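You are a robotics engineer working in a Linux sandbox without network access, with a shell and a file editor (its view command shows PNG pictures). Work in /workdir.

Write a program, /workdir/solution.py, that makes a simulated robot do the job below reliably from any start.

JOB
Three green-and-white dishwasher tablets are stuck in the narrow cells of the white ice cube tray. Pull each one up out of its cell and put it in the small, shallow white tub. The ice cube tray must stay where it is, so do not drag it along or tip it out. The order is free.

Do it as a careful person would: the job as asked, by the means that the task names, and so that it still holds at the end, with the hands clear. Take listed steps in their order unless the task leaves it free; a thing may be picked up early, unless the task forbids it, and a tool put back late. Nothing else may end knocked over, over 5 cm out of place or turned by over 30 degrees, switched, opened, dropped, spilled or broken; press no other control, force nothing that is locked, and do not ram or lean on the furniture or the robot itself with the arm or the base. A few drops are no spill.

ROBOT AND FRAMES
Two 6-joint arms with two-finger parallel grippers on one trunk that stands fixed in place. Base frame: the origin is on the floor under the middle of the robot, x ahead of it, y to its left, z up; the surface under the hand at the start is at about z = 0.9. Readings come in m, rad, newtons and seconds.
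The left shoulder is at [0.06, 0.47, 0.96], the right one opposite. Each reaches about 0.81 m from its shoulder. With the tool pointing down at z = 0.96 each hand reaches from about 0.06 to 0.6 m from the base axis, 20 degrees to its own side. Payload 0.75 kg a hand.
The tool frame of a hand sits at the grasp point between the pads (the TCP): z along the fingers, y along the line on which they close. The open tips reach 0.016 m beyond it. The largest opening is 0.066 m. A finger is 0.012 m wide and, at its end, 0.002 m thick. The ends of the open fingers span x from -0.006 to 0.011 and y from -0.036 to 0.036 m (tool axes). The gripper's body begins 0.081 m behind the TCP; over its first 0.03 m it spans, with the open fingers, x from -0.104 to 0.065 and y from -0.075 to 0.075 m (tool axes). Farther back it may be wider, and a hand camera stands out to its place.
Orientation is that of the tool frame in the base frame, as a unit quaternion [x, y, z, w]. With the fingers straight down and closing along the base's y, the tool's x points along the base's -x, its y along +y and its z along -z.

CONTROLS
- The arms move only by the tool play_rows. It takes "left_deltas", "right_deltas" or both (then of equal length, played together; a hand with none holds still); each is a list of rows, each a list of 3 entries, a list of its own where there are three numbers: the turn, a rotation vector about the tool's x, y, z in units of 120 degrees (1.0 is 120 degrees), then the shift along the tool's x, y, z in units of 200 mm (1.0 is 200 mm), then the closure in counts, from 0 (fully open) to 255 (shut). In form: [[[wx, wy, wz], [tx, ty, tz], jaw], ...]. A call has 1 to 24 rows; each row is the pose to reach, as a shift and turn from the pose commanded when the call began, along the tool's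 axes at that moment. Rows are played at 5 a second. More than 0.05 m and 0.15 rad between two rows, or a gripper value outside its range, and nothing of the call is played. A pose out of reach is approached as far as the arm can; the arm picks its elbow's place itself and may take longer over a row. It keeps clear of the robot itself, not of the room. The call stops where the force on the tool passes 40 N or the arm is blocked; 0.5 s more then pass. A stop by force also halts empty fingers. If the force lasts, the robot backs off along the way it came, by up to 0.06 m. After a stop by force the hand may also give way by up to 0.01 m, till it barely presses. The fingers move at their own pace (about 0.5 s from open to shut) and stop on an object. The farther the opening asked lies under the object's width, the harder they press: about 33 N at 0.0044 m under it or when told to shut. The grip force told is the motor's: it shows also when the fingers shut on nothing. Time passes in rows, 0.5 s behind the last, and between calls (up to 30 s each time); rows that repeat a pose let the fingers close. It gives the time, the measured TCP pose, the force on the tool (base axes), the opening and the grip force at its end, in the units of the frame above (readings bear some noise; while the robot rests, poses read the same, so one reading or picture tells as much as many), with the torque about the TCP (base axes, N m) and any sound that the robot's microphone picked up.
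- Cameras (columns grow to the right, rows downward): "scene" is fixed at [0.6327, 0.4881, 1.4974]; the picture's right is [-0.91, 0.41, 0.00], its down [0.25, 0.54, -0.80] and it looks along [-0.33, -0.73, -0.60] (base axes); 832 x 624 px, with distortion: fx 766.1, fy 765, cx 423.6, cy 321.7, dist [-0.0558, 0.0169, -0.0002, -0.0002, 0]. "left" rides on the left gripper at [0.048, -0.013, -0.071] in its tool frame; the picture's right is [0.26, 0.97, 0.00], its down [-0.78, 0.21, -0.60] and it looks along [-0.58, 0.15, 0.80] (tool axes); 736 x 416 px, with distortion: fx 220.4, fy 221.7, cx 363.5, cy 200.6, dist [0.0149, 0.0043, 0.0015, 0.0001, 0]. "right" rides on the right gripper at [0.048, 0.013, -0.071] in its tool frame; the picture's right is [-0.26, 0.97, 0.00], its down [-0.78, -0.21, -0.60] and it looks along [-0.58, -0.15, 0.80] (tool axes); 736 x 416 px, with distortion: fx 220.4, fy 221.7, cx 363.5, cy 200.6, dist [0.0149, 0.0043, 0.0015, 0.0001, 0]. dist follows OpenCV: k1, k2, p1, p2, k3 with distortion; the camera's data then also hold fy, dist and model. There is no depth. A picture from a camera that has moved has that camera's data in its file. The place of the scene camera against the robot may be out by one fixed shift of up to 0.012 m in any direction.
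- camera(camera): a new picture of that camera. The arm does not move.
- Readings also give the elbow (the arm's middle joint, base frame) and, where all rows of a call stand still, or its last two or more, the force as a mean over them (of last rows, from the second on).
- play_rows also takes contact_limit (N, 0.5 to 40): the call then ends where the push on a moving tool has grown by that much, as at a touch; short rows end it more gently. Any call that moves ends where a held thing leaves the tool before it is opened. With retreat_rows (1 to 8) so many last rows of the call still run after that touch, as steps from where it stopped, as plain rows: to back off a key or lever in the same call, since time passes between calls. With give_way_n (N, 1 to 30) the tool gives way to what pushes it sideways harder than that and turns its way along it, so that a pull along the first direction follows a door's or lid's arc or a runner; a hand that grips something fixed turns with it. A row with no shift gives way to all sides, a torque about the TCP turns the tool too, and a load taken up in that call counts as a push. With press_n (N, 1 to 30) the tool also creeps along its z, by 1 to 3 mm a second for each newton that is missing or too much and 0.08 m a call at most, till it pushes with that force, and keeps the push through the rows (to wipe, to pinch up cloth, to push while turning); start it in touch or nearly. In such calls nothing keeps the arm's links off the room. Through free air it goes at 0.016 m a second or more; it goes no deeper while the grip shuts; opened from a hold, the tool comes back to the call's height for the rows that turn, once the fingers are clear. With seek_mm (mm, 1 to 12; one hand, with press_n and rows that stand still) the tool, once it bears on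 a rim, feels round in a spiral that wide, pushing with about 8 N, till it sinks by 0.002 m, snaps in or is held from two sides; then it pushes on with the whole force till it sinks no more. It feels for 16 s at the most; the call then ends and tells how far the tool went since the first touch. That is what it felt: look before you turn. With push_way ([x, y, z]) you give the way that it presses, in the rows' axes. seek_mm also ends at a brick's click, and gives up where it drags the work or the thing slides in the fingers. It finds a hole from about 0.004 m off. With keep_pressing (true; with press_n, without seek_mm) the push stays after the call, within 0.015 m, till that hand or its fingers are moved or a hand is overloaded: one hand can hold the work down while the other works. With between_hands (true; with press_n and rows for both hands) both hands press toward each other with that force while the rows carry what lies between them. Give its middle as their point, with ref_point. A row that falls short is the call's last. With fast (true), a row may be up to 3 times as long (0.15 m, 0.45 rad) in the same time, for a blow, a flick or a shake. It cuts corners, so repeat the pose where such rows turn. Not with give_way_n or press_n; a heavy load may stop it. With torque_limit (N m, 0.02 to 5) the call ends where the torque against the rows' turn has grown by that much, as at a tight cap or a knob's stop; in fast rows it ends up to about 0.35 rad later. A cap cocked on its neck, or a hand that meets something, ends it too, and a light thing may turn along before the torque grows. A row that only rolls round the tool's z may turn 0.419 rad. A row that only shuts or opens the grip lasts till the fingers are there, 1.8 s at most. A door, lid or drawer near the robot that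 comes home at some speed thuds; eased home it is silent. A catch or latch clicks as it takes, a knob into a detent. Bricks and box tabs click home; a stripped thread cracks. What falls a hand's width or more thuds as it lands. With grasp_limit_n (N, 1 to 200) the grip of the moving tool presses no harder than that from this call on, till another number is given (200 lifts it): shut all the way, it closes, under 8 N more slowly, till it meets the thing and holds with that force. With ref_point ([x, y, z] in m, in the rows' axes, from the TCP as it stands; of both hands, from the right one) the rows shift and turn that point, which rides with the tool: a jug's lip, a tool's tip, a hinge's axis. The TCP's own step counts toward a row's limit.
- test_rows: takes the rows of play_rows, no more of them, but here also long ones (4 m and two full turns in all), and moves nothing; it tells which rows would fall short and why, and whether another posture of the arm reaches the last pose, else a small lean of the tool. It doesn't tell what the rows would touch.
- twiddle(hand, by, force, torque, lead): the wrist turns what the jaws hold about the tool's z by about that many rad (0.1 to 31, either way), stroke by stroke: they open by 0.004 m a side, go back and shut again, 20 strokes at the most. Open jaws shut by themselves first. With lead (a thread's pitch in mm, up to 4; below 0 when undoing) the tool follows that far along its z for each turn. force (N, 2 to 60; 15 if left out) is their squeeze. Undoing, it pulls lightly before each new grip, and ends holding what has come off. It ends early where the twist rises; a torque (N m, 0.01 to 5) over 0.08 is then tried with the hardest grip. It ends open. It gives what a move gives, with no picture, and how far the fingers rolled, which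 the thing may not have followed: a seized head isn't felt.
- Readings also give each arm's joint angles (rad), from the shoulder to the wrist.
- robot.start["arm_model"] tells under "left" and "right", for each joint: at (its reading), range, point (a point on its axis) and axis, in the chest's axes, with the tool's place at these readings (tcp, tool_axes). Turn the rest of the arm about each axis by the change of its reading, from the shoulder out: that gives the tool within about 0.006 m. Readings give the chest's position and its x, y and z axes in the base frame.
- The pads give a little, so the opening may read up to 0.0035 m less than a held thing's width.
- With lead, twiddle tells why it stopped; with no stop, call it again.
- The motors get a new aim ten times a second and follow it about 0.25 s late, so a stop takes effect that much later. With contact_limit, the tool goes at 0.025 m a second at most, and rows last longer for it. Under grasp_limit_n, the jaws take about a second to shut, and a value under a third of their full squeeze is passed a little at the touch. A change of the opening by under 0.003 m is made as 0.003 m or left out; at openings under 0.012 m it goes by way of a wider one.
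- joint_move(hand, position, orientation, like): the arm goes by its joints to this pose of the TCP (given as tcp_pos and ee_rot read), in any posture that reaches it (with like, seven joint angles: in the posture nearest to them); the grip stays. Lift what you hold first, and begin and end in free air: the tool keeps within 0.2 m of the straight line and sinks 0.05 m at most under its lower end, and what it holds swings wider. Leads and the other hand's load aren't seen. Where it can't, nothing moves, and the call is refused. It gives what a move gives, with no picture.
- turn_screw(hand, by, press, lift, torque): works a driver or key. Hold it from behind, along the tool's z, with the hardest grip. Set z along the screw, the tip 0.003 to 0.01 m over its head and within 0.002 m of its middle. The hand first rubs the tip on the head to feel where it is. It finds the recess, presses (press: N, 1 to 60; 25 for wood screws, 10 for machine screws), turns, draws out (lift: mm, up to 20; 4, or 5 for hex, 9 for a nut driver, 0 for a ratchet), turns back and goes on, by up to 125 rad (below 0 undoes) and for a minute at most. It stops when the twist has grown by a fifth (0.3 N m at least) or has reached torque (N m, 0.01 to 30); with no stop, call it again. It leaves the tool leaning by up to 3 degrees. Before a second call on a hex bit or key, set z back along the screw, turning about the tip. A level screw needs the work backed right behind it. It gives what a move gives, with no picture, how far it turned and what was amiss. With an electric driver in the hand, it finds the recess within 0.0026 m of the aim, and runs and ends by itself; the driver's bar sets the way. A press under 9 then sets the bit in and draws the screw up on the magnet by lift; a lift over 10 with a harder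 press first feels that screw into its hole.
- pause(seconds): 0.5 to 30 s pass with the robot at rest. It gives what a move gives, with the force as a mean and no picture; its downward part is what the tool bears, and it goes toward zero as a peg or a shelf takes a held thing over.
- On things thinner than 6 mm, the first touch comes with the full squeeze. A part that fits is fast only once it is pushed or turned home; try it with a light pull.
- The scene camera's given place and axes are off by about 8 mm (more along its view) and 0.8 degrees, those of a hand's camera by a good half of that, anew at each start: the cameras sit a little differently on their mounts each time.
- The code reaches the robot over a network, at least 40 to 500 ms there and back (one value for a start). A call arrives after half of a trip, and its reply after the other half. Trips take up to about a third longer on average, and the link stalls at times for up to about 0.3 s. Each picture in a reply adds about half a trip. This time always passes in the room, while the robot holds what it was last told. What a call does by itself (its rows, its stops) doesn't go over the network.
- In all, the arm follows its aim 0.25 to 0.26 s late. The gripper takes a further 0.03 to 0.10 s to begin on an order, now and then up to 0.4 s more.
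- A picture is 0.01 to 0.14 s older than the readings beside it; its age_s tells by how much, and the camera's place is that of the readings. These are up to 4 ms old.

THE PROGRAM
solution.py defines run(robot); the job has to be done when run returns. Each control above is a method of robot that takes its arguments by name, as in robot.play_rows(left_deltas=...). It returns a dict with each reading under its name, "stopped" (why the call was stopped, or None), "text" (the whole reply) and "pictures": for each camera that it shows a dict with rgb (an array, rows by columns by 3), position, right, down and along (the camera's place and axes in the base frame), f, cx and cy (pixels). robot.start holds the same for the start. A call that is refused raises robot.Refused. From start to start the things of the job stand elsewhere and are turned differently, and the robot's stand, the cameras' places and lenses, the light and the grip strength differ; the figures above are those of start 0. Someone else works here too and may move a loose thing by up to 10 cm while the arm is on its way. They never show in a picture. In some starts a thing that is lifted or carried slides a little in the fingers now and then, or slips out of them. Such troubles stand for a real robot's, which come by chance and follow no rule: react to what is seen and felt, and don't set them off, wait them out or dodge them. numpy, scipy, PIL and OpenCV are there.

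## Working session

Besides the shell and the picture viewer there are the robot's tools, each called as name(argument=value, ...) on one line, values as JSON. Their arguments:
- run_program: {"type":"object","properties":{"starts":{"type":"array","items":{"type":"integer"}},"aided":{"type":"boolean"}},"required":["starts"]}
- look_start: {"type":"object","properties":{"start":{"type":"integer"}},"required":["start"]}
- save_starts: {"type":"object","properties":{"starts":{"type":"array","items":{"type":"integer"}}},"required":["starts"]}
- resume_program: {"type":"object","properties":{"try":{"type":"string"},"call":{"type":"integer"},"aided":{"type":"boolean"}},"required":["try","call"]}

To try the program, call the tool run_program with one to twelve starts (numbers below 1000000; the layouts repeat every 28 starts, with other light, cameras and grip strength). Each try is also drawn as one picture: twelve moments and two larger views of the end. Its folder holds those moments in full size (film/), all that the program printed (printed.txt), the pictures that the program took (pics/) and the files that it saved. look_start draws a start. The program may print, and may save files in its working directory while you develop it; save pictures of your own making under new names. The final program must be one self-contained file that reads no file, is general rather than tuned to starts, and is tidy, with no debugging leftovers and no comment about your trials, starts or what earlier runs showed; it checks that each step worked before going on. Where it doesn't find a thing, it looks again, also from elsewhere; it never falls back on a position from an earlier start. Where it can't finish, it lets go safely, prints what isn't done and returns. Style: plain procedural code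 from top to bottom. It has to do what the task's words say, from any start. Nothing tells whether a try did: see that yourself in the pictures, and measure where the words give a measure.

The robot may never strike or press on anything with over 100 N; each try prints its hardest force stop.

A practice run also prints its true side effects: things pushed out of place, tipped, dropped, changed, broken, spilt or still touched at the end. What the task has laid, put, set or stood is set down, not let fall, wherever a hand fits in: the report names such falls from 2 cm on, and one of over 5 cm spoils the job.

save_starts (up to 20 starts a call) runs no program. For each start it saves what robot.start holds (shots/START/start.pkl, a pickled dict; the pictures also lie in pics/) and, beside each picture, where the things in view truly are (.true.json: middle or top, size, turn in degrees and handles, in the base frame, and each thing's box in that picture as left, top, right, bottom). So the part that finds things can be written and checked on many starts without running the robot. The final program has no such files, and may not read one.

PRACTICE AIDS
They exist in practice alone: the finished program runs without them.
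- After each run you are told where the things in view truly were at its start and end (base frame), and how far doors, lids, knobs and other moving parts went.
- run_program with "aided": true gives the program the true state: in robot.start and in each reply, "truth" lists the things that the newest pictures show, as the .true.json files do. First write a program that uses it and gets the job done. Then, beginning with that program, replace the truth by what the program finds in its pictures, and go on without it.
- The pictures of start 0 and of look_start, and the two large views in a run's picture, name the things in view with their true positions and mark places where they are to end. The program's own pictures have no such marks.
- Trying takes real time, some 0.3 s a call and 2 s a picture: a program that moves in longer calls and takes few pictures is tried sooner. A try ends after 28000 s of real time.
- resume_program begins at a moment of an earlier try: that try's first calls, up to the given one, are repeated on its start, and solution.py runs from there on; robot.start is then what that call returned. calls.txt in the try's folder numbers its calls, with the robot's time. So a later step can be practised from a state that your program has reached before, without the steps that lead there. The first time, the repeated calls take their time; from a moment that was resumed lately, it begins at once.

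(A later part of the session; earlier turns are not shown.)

View /workdir/pics/m.png

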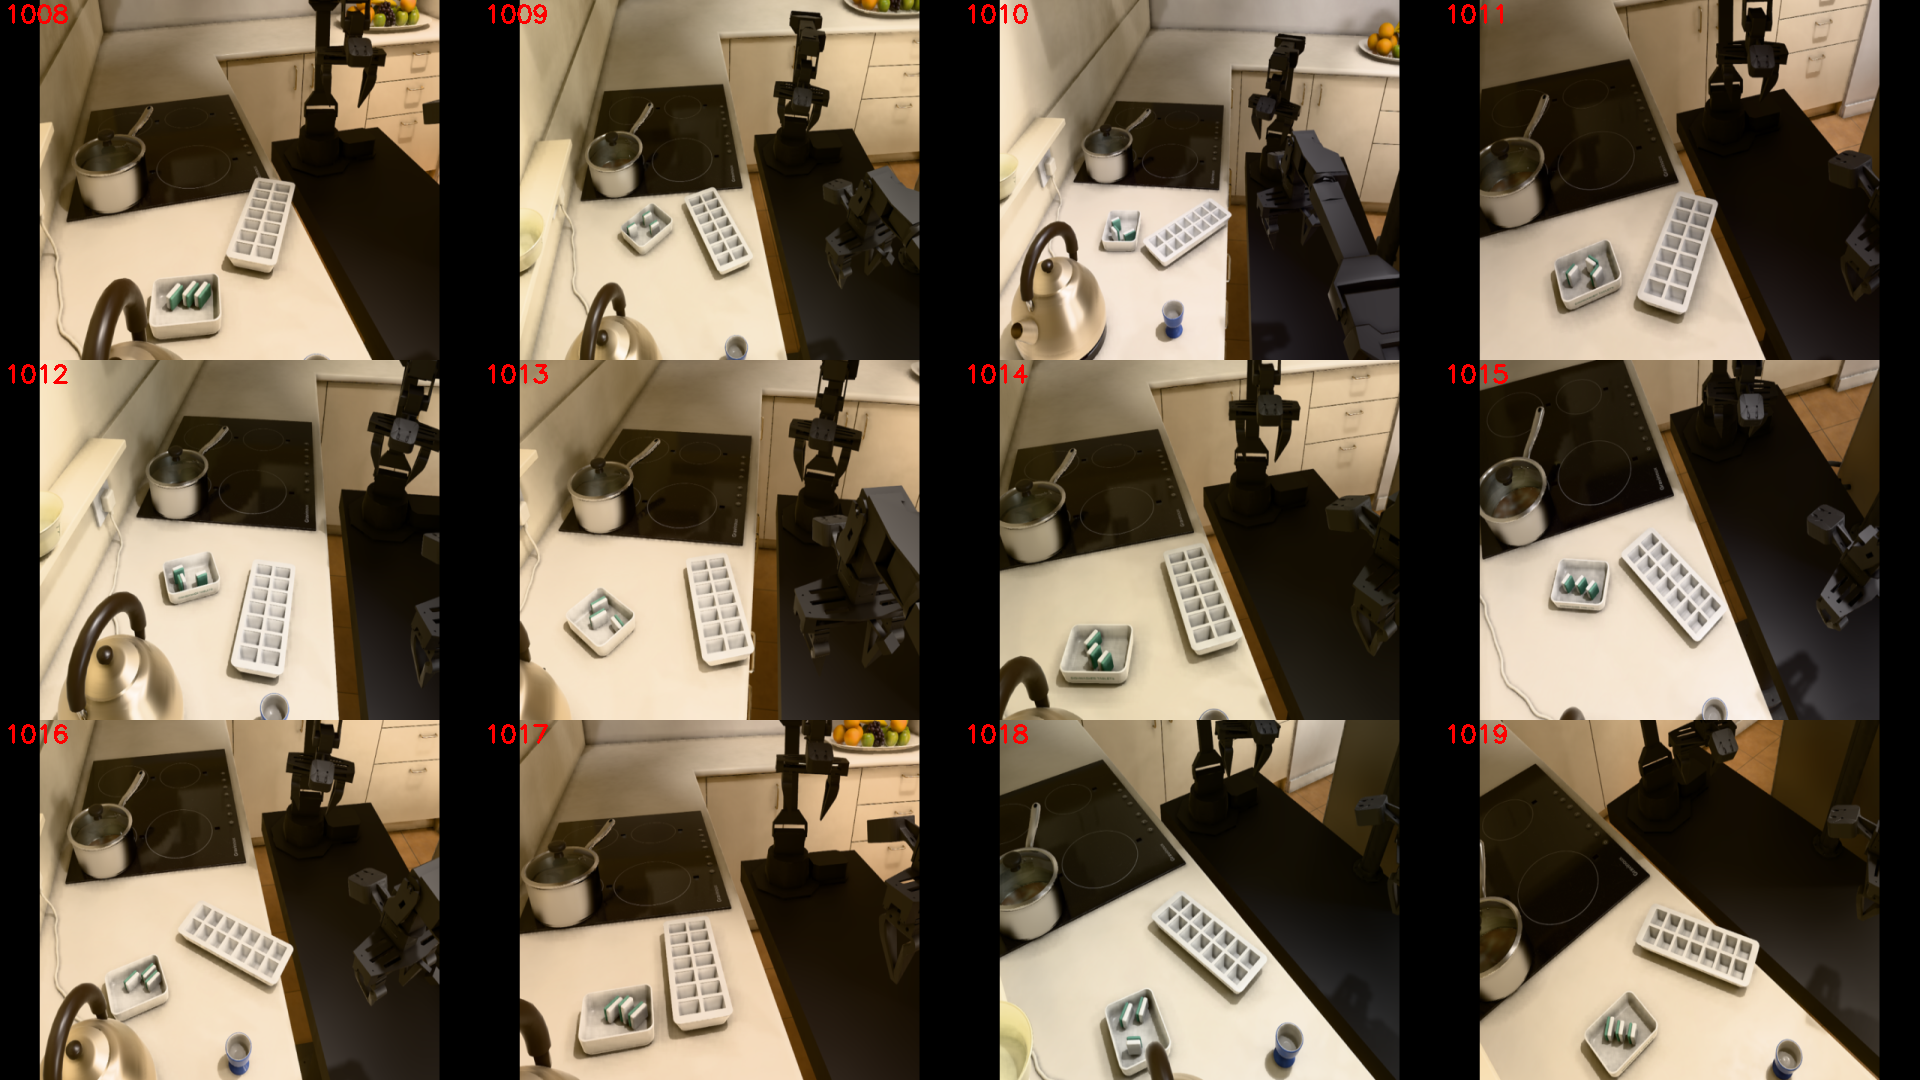

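run_program(starts=[1020,1021,1022,1023,1024,1025,1026,1027])

```text
start 1020: the program ran to its end; ended at 223 s after 240 calls; force stops 0; side effects: none; picture: runs/025_start1020/film.png
truly, at the start (base frame, m): dishwasher tablet middle [0.423, -0.068, 0.922], turned 110.0 degrees; tablet tub middle [0.589, 0.018, 0.917], turned -94.0 degrees; dishwasher tablet middle [0.363, -0.032, 0.922], turned 110.0 degrees; dishwasher tablet middle [0.302, 0.004, 0.922], turned 122.0 degrees; ice cube tray middle [0.349, -0.045, 0.916], turned 149.0 degrees; egg cup middle [0.37, 0.25, 0.931], turned -90.0 degrees; hob power key middle [0.304, -0.42, 0.906], slid to -0.0 (shut 0.0, open 0.002); hob minus key middle [0.304, -0.46, 0.906], slid to -0.0 (shut 0.0, open 0.002); hob plus key middle [0.304, -0.5, 0.906], slid to -0.0 (shut 0.0, open 0.002); kettle lid middle [0.628, 0.284, 1.078], turned -104.0 degrees; cream dishwasher programme dial middle [0.257, 0.305, 0.739], turned to 90.0 degrees (shut 0.0, open 135.0); kettle middle [0.63, 0.294, 1.039], turned -104.0 degrees; saucepan lid middle [0.685, -0.335, 1.021], turned -115.0 degrees; kettle switch middle [0.64, 0.166, 0.938], turned to -0.0 degrees (shut 0.0, open 14.0); top narrow drawer middle [0.487, -0.034, 0.739], slid to 0.0 (shut 0.0, open 0.4); hob one zone key middle [0.304, -0.56, 0.906], slid to -0.0 (shut 0.0, open 0.002)
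truly, at the end (base frame, m): dishwasher tablet middle [0.593, -0.022, 0.917], turned -146.0 degrees; tablet tub middle [0.589, 0.018, 0.917], turned -94.0 degrees; dishwasher tablet middle [0.587, 0.003, 0.922], turned 134.0 degrees; dishwasher tablet middle [0.592, 0.055, 0.917], turned 141.0 degrees; ice cube tray middle [0.349, -0.045, 0.916], turned 149.0 degrees; egg cup middle [0.37, 0.25, 0.931], turned -90.0 degrees; hob power key middle [0.304, -0.42, 0.906], slid to -0.0 (shut 0.0, open 0.002); hob minus key middle [0.304, -0.46, 0.906], slid to -0.0 (shut 0.0, open 0.002); hob plus key middle [0.304, -0.5, 0.906], slid to -0.0 (shut 0.0, open 0.002); cream dishwasher programme dial middle [0.257, 0.305, 0.739], turned to 90.0 degrees (shut 0.0, open 135.0); hob one zone key middle [0.304, -0.56, 0.906], slid to -0.0 (shut 0.0, open 0.002)
truly, parts that move: hob power key slides from 0 (shut) to 2 (open) mm: -0 at the start, -0 to -0 on the way, -0 at the end; hob minus key slides from 0 (shut) to 2 (open) mm: -0 at the start, -0 to -0 on the way, -0 at the end; hob plus key slides from 0 (shut) to 2 (open) mm: -0 at the start, -0 to -0 on the way, -0 at the end; cream dishwasher programme dial turns from 0 (shut) to 135 (open) degrees: 90 at the start, 90 to 90 on the way, 90 at the end; kettle switch turns from 0 (shut) to 14 (open) degrees: -0 at the start, -0 to -0 on the way, -0 at the end; top narrow drawer slides from 0 (shut) to 400 (open) mm: 0 at the start, 0 to 0 on the way, 0 at the end; hob one zone key slides from 0 (shut) to 2 (open) mm: -0 at the start, -0 to -0 on the way, -0 at the end
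All three tablets are in the tub.

start 1021: the program ran to its end; ended at 275 s after 226 calls; force stops 0; side effects: none; picture: runs/025_start1021/film.png
truly, at the start (base frame, m): dishwasher tablet middle [0.384, -0.005, 0.922], turned -115.0 degrees; tablet tub middle [0.556, 0.013, 0.917], turned -178.0 degrees; dishwasher tablet middle [0.341, -0.061, 0.922], turned -115.0 degrees; dishwasher tablet middle [0.298, -0.116, 0.922], turned -120.0 degrees; ice cube tray middle [0.352, -0.076, 0.916], turned -128.0 degrees; egg cup middle [0.37, 0.25, 0.931], turned -90.0 degrees; hob power key middle [0.304, -0.42, 0.906], slid to -0.0 (shut 0.0, open 0.002); kettle lid middle [0.628, 0.284, 1.078], turned -104.0 degrees; kettle switch middle [0.64, 0.166, 0.938], turned to -0.0 degrees (shut 0.0, open 14.0); kettle middle [0.631, 0.294, 1.039], turned -104.0 degrees; hob minus key middle [0.304, -0.46, 0.906], slid to -0.0 (shut 0.0, open 0.002); cream dishwasher programme dial middle [0.257, 0.305, 0.739], turned to 90.0 degrees (shut 0.0, open 135.0); hob plus key middle [0.304, -0.5, 0.906], slid to -0.0 (shut 0.0, open 0.002); top narrow drawer middle [0.487, -0.034, 0.739], slid to 0.0 (shut 0.0, open 0.4)
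truly, at the end (base frame, m): dishwasher tablet middle [0.545, 0.034, 0.922], turned -144.0 degrees; tablet tub middle [0.556, 0.013, 0.917], turned -178.0 degrees; dishwasher tablet middle [0.518, 0.011, 0.917], turned -133.0 degrees; dishwasher tablet middle [0.553, -0.013, 0.917], turned -134.0 degrees; ice cube tray middle [0.348, -0.078, 0.916], turned -127.0 degrees; egg cup middle [0.37, 0.25, 0.931], turned -90.0 degrees; hob power key middle [0.304, -0.42, 0.906], slid to -0.0 (shut 0.0, open 0.002); hob minus key middle [0.304, -0.46, 0.906], slid to -0.0 (shut 0.0, open 0.002); hob plus key middle [0.304, -0.5, 0.906], slid to -0.0 (shut 0.0, open 0.002); cream dishwasher programme dial middle [0.257, 0.305, 0.739], turned to 90.0 degrees (shut 0.0, open 135.0); hob one zone key middle [0.304, -0.56, 0.906], slid to -0.0 (shut 0.0, open 0.002)
truly, parts that move: hob power key slides from 0 (shut) to 2 (open) mm: -0 at the start, -0 to -0 on the way, -0 at the end; kettle switch turns from 0 (shut) to 14 (open) degrees: -0 at the start, -0 to -0 on the way, -0 at the end; hob minus key slides from 0 (shut) to 2 (open) mm: -0 at the start, -0 to -0 on the way, -0 at the end; cream dishwasher programme dial turns from 0 (shut) to 135 (open) degrees: 90 at the start, 90 to 90 on the way, 90 at the end; hob plus key slides from 0 (shut) to 2 (open) mm: -0 at the start, -0 to -0 on the way, -0 at the end; top narrow drawer slides from 0 (shut) to 400 (open) mm: 0 at the start, 0 to 0 on the way, 0 at the end; hob one zone key slides from 0 (shut) to 2 (open) mm: -0 at the start, -0 to -0 on the way, -0 at the end; second narrow drawer slides from 0 (shut) to 400 (open) mm: 0 at the start, 0 to 0 on the way, 0 at the end
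All three tablets are in the tub.

start 1022: the program ran to its end; ended at 263 s after 224 calls; force stops 0; side effects: none; picture: runs/025_start1022/film.png
truly, at the start (base frame, m): dishwasher tablet middle [0.276, -0.156, 0.922], turned -13.0 degrees; tablet tub middle [0.59, -0.039, 0.917], turned 69.0 degrees; dishwasher tablet middle [0.344, -0.15, 0.922], turned -5.0 degrees; dishwasher tablet middle [0.414, -0.141, 0.922], turned -5.0 degrees; ice cube tray middle [0.347, -0.131, 0.916], turned 7.0 degrees; egg cup middle [0.37, 0.2, 0.931], turned -90.0 degrees; hob power key middle [0.304, -0.47, 0.906], slid to -0.0 (shut 0.0, open 0.002); hob minus key middle [0.304, -0.51, 0.906], slid to -0.0 (shut 0.0, open 0.002); hob plus key middle [0.304, -0.55, 0.906], slid to -0.0 (shut 0.0, open 0.002); hob one zone key middle [0.304, -0.61, 0.906], slid to -0.0 (shut 0.0, open 0.002); kettle lid middle [0.628, 0.234, 1.078], turned -104.0 degrees; kettle switch middle [0.64, 0.116, 0.938], turned to -0.0 degrees (shut 0.0, open 14.0); kettle middle [0.631, 0.244, 1.039], turned -104.0 degrees; saucepan lid middle [0.685, -0.385, 1.021], turned -115.0 degrees; hob two zone key middle [0.304, -0.65, 0.906], slid to -0.0 (shut 0.0, open 0.002); cream dishwasher programme dial middle [0.257, 0.255, 0.739], turned to 90.0 degrees (shut 0.0, open 135.0)
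truly, at the end (base frame, m): dishwasher tablet middle [0.592, -0.044, 0.922], turned -46.0 degrees; tablet tub middle [0.59, -0.039, 0.917], turned 69.0 degrees; dishwasher tablet middle [0.591, -0.019, 0.922], turned -44.0 degrees; dishwasher tablet middle [0.61, -0.054, 0.922], turned -44.0 degrees; ice cube tray middle [0.352, -0.132, 0.916], turned 7.0 degrees; egg cup middle [0.37, 0.2, 0.931], turned -90.0 degrees; cream dishwasher programme dial middle [0.257, 0.255, 0.739], turned to 90.0 degrees (shut 0.0, open 135.0); cream dishwasher start button middle [0.264, 0.361, 0.741], slid to -0.0 (shut 0.0, open 0.002); hob plus key middle [0.304, -0.55, 0.906], slid to -0.0 (shut 0.0, open 0.002)
truly, parts that move: hob power key slides from 0 (shut) to 2 (open) mm: -0 at the start, -0 to -0 on the way, -0 at the end; hob minus key slides from 0 (shut) to 2 (open) mm: -0 at the start, -0 to -0 on the way, -0 at the end; hob plus key slides from 0 (shut) to 2 (open) mm: -0 at the start, -0 to -0 on the way, -0 at the end; hob one zone key slides from 0 (shut) to 2 (open) mm: -0 at the start, -0 to -0 on the way, -0 at the end; kettle switch turns from 0 (shut) to 14 (open) degrees: -0 at the start, -0 to -0 on the way, -0 at the end; hob two zone key slides from 0 (shut) to 2 (open) mm: -0 at the start, -0 to -0 on the way, -0 at the end; cream dishwasher programme dial turns from 0 (shut) to 135 (open) degrees: 90 at the start, 90 to 90 on the way, 90 at the end; top narrow drawer slides from 0 (shut) to 400 (open) mm: 0 at the start, 0 to 0 on the way, 0 at the end
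All three tablets are in the tub.

start 1023: the program ran to its end; ended at 309 s after 256 calls; force stops 0; side effects: none; picture: runs/025_start1023/film.png
truly, at the start (base frame, m): dishwasher tablet middle [0.384, -0.062, 0.922], turned 59.0 degrees; tablet tub middle [0.539, -0.079, 0.917], turned 86.0 degrees; dishwasher tablet middle [0.39, 0.008, 0.922], turned 58.0 degrees; dishwasher tablet middle [0.397, 0.078, 0.922], turned 56.0 degrees; ice cube tray middle [0.373, 0.015, 0.916], turned 85.0 degrees; egg cup middle [0.37, 0.2, 0.931], turned -90.0 degrees; kettle lid middle [0.628, 0.234, 1.078], turned -104.0 degrees; kettle middle [0.631, 0.244, 1.039], turned -104.0 degrees; kettle switch middle [0.64, 0.116, 0.938], turned to -0.0 degrees (shut 0.0, open 14.0); cream dishwasher programme dial middle [0.257, 0.255, 0.739], turned to 90.0 degrees (shut 0.0, open 135.0); hob power key middle [0.304, -0.47, 0.906], slid to -0.0 (shut 0.0, open 0.002); kettle base middle [0.628, 0.234, 0.911], turned -104.0 degrees
truly, at the end (base frame, m): dishwasher tablet middle [0.558, -0.103, 0.922], turned 127.0 degrees; tablet tub middle [0.539, -0.079, 0.917], turned 86.0 degrees; dishwasher tablet middle [0.533, -0.05, 0.922], turned 40.0 degrees; dishwasher tablet middle [0.517, -0.079, 0.917], turned 126.0 degrees; ice cube tray middle [0.372, 0.015, 0.916], turned 85.0 degrees; egg cup middle [0.37, 0.2, 0.931], turned -90.0 degrees; hob power key middle [0.304, -0.47, 0.906], slid to -0.0 (shut 0.0, open 0.002); cream dishwasher programme dial middle [0.257, 0.255, 0.739], turned to 90.0 degrees (shut 0.0, open 135.0); hob minus key middle [0.304, -0.51, 0.906], slid to -0.0 (shut 0.0, open 0.002); hob plus key middle [0.304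, -0.55, 0.906], slid to -0.0 (shut 0.0, open 0.002)
truly, parts that move: kettle switch turns from 0 (shut) to 14 (open) degrees: -0 at the start, -0 to -0 on the way, -0 at the end; cream dishwasher programme dial turns from 0 (shut) to 135 (open) degrees: 90 at the start, 90 to 90 on the way, 90 at the end; hob power key slides from 0 (shut) to 2 (open) mm: -0 at the start, -0 to -0 on the way, -0 at the end; hob minus key slides from 0 (shut) to 2 (open) mm: -0 at the start, -0 to -0 on the way, -0 at the end; hob plus key slides from 0 (shut) to 2 (open) mm: -0 at the start, -0 to -0 on the way, -0 at the end; top narrow drawer slides from 0 (shut) to 400 (open) mm: 0 at the start, 0 to 0 on the way, 0 at the end; second narrow drawer slides from 0 (shut) to 400 (open) mm: 0 at the start, 0 to 0 on the way, 0 at the end
All three tablets are in the tub.

start 1024: the program ran to its end; ended at 258 s after 230 calls; force stops 0; side effects: none; picture: runs/025_start1024/film.png
truly, at the start (base frame, m): dishwasher tablet middle [0.353, -0.141, 0.922], turned 47.0 degrees; tablet tub middle [0.548, 0.039, 0.917], turned 149.0 degrees; dishwasher tablet middle [0.373, -0.074, 0.922], turned 47.0 degrees; dishwasher tablet middle [0.395, -0.006, 0.922], turned 44.0 degrees; ice cube tray middle [0.358, -0.063, 0.916], turned 73.0 degrees; egg cup middle [0.37, 0.25, 0.931], turned -90.0 degrees; hob power key middle [0.304, -0.42, 0.906], slid to -0.0 (shut 0.0, open 0.002); hob minus key middle [0.304, -0.46, 0.906], slid to -0.0 (shut 0.0, open 0.002); hob plus key middle [0.304, -0.5, 0.906], slid to -0.0 (shut 0.0, open 0.002); kettle lid middle [0.628, 0.284, 1.078], turned -104.0 degrees; kettle switch middle [0.64, 0.166, 0.938], turned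 to -0.0 degrees (shut 0.0, open 14.0); kettle middle [0.63, 0.294, 1.039], turned -104.0 degrees; saucepan lid middle [0.685, -0.335, 1.021], turned -115.0 degrees; hob one zone key middle [0.304, -0.56, 0.906], slid to -0.0 (shut 0.0, open 0.002); top narrow drawer middle [0.487, -0.034, 0.739], slid to 0.0 (shut 0.0, open 0.4); saucepan middle [0.65, -0.41, 0.955], turned -115.0 degrees
truly, at the end (base frame, m): dishwasher tablet middle [0.56, 0.006, 0.917], turned -133.0 degrees; tablet tub middle [0.548, 0.039, 0.917], turned 149.0 degrees; dishwasher tablet middle [0.505, 0.036, 0.917], turned -131.0 degrees; dishwasher tablet middle [0.563, 0.052, 0.922], turned 38.0 degrees; ice cube tray middle [0.358, -0.061, 0.916], turned 73.0 degrees; egg cup middle [0.37, 0.25, 0.931], turned -90.0 degrees; hob power key middle [0.304, -0.42, 0.906], slid to -0.0 (shut 0.0, open 0.002); hob minus key middle [0.304, -0.46, 0.906], slid to -0.0 (shut 0.0, open 0.002); hob plus key middle [0.304, -0.5, 0.906], slid to -0.0 (shut 0.0, open 0.002); cream dishwasher programme dial middle [0.257, 0.305, 0.739], turned to 90.0 degrees (shut 0.0, open 135.0); hob one zone key middle [0.304, -0.56, 0.906], slid to -0.0 (shut 0.0, open 0.002)
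truly, parts that move: hob power key slides from 0 (shut) to 2 (open) mm: -0 at the start, -0 to -0 on the way, -0 at the end; hob minus key slides from 0 (shut) to 2 (open) mm: -0 at the start, -0 to -0 on the way, -0 at the end; hob plus key slides from 0 (shut) to 2 (open) mm: -0 at the start, -0 to -0 on the way, -0 at the end; kettle switch turns from 0 (shut) to 14 (open) degrees: -0 at the start, -0 to -0 on the way, -0 at the end; hob one zone key slides from 0 (shut) to 2 (open) mm: -0 at the start, -0 to -0 on the way, -0 at the end; top narrow drawer slides from 0 (shut) to 400 (open) mm: 0 at the start, 0 to 0 on the way, 0 at the end; cream dishwasher programme dial turns from 0 (shut) to 135 (open) degrees: 90 at the start, 90 to 90 on the way, 90 at the end; second narrow drawer slides from 0 (shut) to 400 (open) mm: 0 at the start, 0 to 0 on the way, 0 at the end
All three tablets are in the tub.

start 1025: the program ran to its end; ended at 235 s after 230 calls; force stops 0; side effects: none; picture: runs/025_start1025/film.png
truly, at the start (base frame, m): dishwasher tablet middle [0.402, -0.136, 0.922], turned 54.0 degrees; tablet tub middle [0.583, 0.047, 0.917], turned 106.0 degrees; dishwasher tablet middle [0.415, -0.067, 0.922], turned 53.0 degrees; dishwasher tablet middle [0.428, 0.003, 0.922], turned 51.0 degrees; ice cube tray middle [0.398, -0.058, 0.916], turned 80.0 degrees; egg cup middle [0.37, 0.3, 0.931], turned -90.0 degrees; hob power key middle [0.304, -0.37, 0.906], slid to -0.0 (shut 0.0, open 0.002); hob minus key middle [0.304, -0.41, 0.906], slid to -0.0 (shut 0.0, open 0.002); hob plus key middle [0.304, -0.45, 0.906], slid to -0.0 (shut 0.0, open 0.002); kettle switch middle [0.64, 0.216, 0.938], turned to -0.0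 degrees (shut 0.0, open 14.0); kettle lid middle [0.628, 0.334, 1.078], turned -104.0 degrees; kettle middle [0.631, 0.344, 1.039], turned -104.0 degrees; top narrow drawer middle [0.487, 0.016, 0.739], slid to 0.0 (shut 0.0, open 0.4); hob one zone key middle [0.304, -0.51, 0.906], slid to -0.0 (shut 0.0, open 0.002)
truly, at the end (base frame, m): dishwasher tablet middle [0.559, 0.052, 0.917], turned -134.0 degrees; tablet tub middle [0.583, 0.047, 0.917], turned 106.0 degrees; dishwasher tablet middle [0.568, 0.02, 0.917], turned -132.0 degrees; dishwasher tablet middle [0.597, 0.078, 0.922], turned 56.0 degrees; ice cube tray middle [0.398, -0.054, 0.916], turned 80.0 degrees; hob power key middle [0.304, -0.37, 0.906], slid to -0.0 (shut 0.0, open 0.002); egg cup middle [0.37, 0.3, 0.931], turned -90.0 degrees; hob minus key middle [0.304, -0.41, 0.906], slid to -0.0 (shut 0.0, open 0.002); hob plus key middle [0.304, -0.45, 0.906], slid to -0.0 (shut 0.0, open 0.002); hob one zone key middle [0.304, -0.51, 0.906], slid to -0.0 (shut 0.0, open 0.002); hob two zone key middle [0.304, -0.55, 0.906], slid to -0.0 (shut 0.0, open 0.002); cream dishwasher programme dial middle [0.257, 0.355, 0.739], turned to 90.0 degrees (shut 0.0, open 135.0)
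truly, parts that move: hob power key slides from 0 (shut) to 2 (open) mm: -0 at the start, -0 to -0 on the way, -0 at the end; hob minus key slides from 0 (shut) to 2 (open) mm: -0 at the start, -0 to -0 on the way, -0 at the end; hob plus key slides from 0 (shut) to 2 (open) mm: -0 at the start, -0 to -0 on the way, -0 at the end; kettle switch turns from 0 (shut) to 14 (open) degrees: -0 at the start, -0 to -0 on the way, -0 at the end; top narrow drawer slides from 0 (shut) to 400 (open) mm: 0 at the start, 0 to 0 on the way, 0 at the end; hob one zone key slides from 0 (shut) to 2 (open) mm: -0 at the start, -0 to -0 on the way, -0 at the end; hob two zone key slides from 0 (shut) to 2 (open) mm: -0 at the start, -0 to -0 on the way, -0 at the end; cream dishwasher programme dial turns from 0 (shut) to 135 (open) degrees: 90 at the start, 90 to 90 on the way, 90 at the end
All three tablets are in the tub.

start 1026: the program ran to its end; ended at 216 s after 236 calls; force stops 0; side effects: none; picture: runs/025_start1026/film.png
truly, at the start (base frame, m): dishwasher tablet middle [0.361, -0.075, 0.922], turned 67.0 degrees; tablet tub middle [0.537, 0.011, 0.917], turned -93.0 degrees; dishwasher tablet middle [0.357, -0.005, 0.922], turned 67.0 degrees; dishwasher tablet middle [0.353, 0.066, 0.922], turned 64.0 degrees; ice cube tray middle [0.339, 0.0, 0.916], turned 94.0 degrees; egg cup middle [0.37, 0.2, 0.931], turned -90.0 degrees; kettle lid middle [0.628, 0.234, 1.078], turned -104.0 degrees; kettle middle [0.631, 0.244, 1.039], turned -104.0 degrees; kettle switch middle [0.64, 0.116, 0.938], turned to -0.0 degrees (shut 0.0, open 14.0); cream dishwasher programme dial middle [0.257, 0.255, 0.739], turned to 90.0 degrees (shut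 0.0, open 135.0); hob power key middle [0.304, -0.47, 0.906], slid to -0.0 (shut 0.0, open 0.002); kettle base middle [0.628, 0.234, 0.911], turned -104.0 degrees; top narrow drawer middle [0.487, -0.084, 0.739], slid to 0.0 (shut 0.0, open 0.4)
truly, at the end (base frame, m): dishwasher tablet middle [0.513, 0.023, 0.917], turned -134.0 degrees; tablet tub middle [0.537, 0.011, 0.917], turned -93.0 degrees; dishwasher tablet middle [0.557, -0.009, 0.922], turned 129.0 degrees; dishwasher tablet middle [0.555, 0.025, 0.922], turned 41.0 degrees; ice cube tray middle [0.339, 0.001, 0.916], turned 93.0 degrees; egg cup middle [0.37, 0.2, 0.931], turned -90.0 degrees; hob power key middle [0.304, -0.47, 0.906], slid to -0.0 (shut 0.0, open 0.002); cream dishwasher programme dial middle [0.257, 0.255, 0.739], turned to 90.0 degrees (shut 0.0, open 135.0); hob minus key middle [0.304, -0.51, 0.906], slid to -0.0 (shut 0.0, open 0.002); hob plus key middle [0.304, -0.55, 0.906], slid to -0.0 (shut 0.0, open 0.002)
truly, parts that move: kettle switch turns from 0 (shut) to 14 (open) degrees: -0 at the start, -0 to -0 on the way, -0 at the end; cream dishwasher programme dial turns from 0 (shut) to 135 (open) degrees: 90 at the start, 90 to 90 on the way, 90 at the end; hob power key slides from 0 (shut) to 2 (open) mm: -0 at the start, -0 to -0 on the way, -0 at the end; top narrow drawer slides from 0 (shut) to 400 (open) mm: 0 at the start, 0 to 0 on the way, 0 at the end; hob minus key slides from 0 (shut) to 2 (open) mm: -0 at the start, -0 to -0 on the way, -0 at the end; hob plus key slides from 0 (shut) to 2 (open) mm: -0 at the start, -0 to -0 on the way, -0 at the end; second narrow drawer slides from 0 (shut) to 400 (open) mm: 0 at the start, 0 to 0 on the way,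 0 at the end
All three tablets are in the tub.

start 1027: the program ran to its end; ended at 244 s after 239 calls; force stops 0; side effects: none; picture: runs/025_start1027/film.png
truly, at the start (base frame, m): dishwasher tablet middle [0.278, 0.096, 0.922], turned -25.0 degrees; tablet tub middle [0.581, -0.024, 0.917], turned 119.0 degrees; dishwasher tablet middle [0.282, 0.027, 0.922], turned -25.0 degrees; dishwasher tablet middle [0.29, -0.046, 0.922], turned -27.0 degrees; ice cube tray middle [0.301, 0.023, 0.916], turned -86.0 degrees; egg cup middle [0.37, 0.25, 0.931], turned -90.0 degrees; hob power key middle [0.304, -0.42, 0.906], slid to -0.0 (shut 0.0, open 0.002); kettle lid middle [0.628, 0.284, 1.078], turned -104.0 degrees; hob minus key middle [0.304, -0.46, 0.906], slid to -0.0 (shut 0.0, open 0.002); kettle middle [0.63, 0.294, 1.039], turned -104.0 degrees; kettle switch middle [0.64, 0.166, 0.938], turned to -0.0 degrees (shut 0.0, open 14.0); cream dishwasher programme dial middle [0.257, 0.305, 0.739], turned to 90.0 degrees (shut 0.0, open 135.0); hob plus key middle [0.304, -0.5, 0.906], slid to -0.0 (shut 0.0, open 0.002)
truly, at the end (base frame, m): dishwasher tablet middle [0.593, -0.006, 0.926], turned 140.0 degrees; tablet tub middle [0.581, -0.024, 0.917], turned 119.0 degrees; dishwasher tablet middle [0.594, -0.048, 0.922], turned -36.0 degrees; dishwasher tablet middle [0.567, 0.011, 0.922], turned 119.0 degrees; ice cube tray middle [0.301, 0.019, 0.916], turned -86.0 degrees; egg cup middle [0.37, 0.25, 0.931], turned -90.0 degrees; hob power key middle [0.304, -0.42, 0.906], slid to -0.0 (shut 0.0, open 0.002); hob minus key middle [0.304, -0.46, 0.906], slid to -0.0 (shut 0.0, open 0.002); hob plus key middle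 [0.304, -0.5, 0.906], slid to -0.0 (shut 0.0, open 0.002); cream dishwasher programme dial middle [0.257, 0.305, 0.739], turned to 90.0 degrees (shut 0.0, open 135.0); hob one zone key middle [0.304, -0.56, 0.906], slid to -0.0 (shut 0.0, open 0.002)
truly, parts that move: hob power key slides from 0 (shut) to 2 (open) mm: -0 at the start, -0 to -0 on the way, -0 at the end; hob minus key slides from 0 (shut) to 2 (open) mm: -0 at the start, -0 to -0 on the way, -0 at the end; kettle switch turns from 0 (shut) to 14 (open) degrees: -0 at the start, -0 to -0 on the way, -0 at the end; cream dishwasher programme dial turns from 0 (shut) to 135 (open) degrees: 90 at the start, 90 to 90 on the way, 90 at the end; hob plus key slides from 0 (shut) to 2 (open) mm: -0 at the start, -0 to -0 on the way, -0 at the end; hob one zone key slides from 0 (shut) to 2 (open) mm: -0 at the start, -0 to -0 on the way, -0 at the end; top narrow drawer slides from 0 (shut) to 400 (open) mm: 0 at the start, 0 to 0 on the way, 0 at the end; second narrow drawer slides from 0 (shut) to 400 (open) mm: 0 at the start, 0 to 0 on the way, 0 at the end
All three tablets are in the tub.
```

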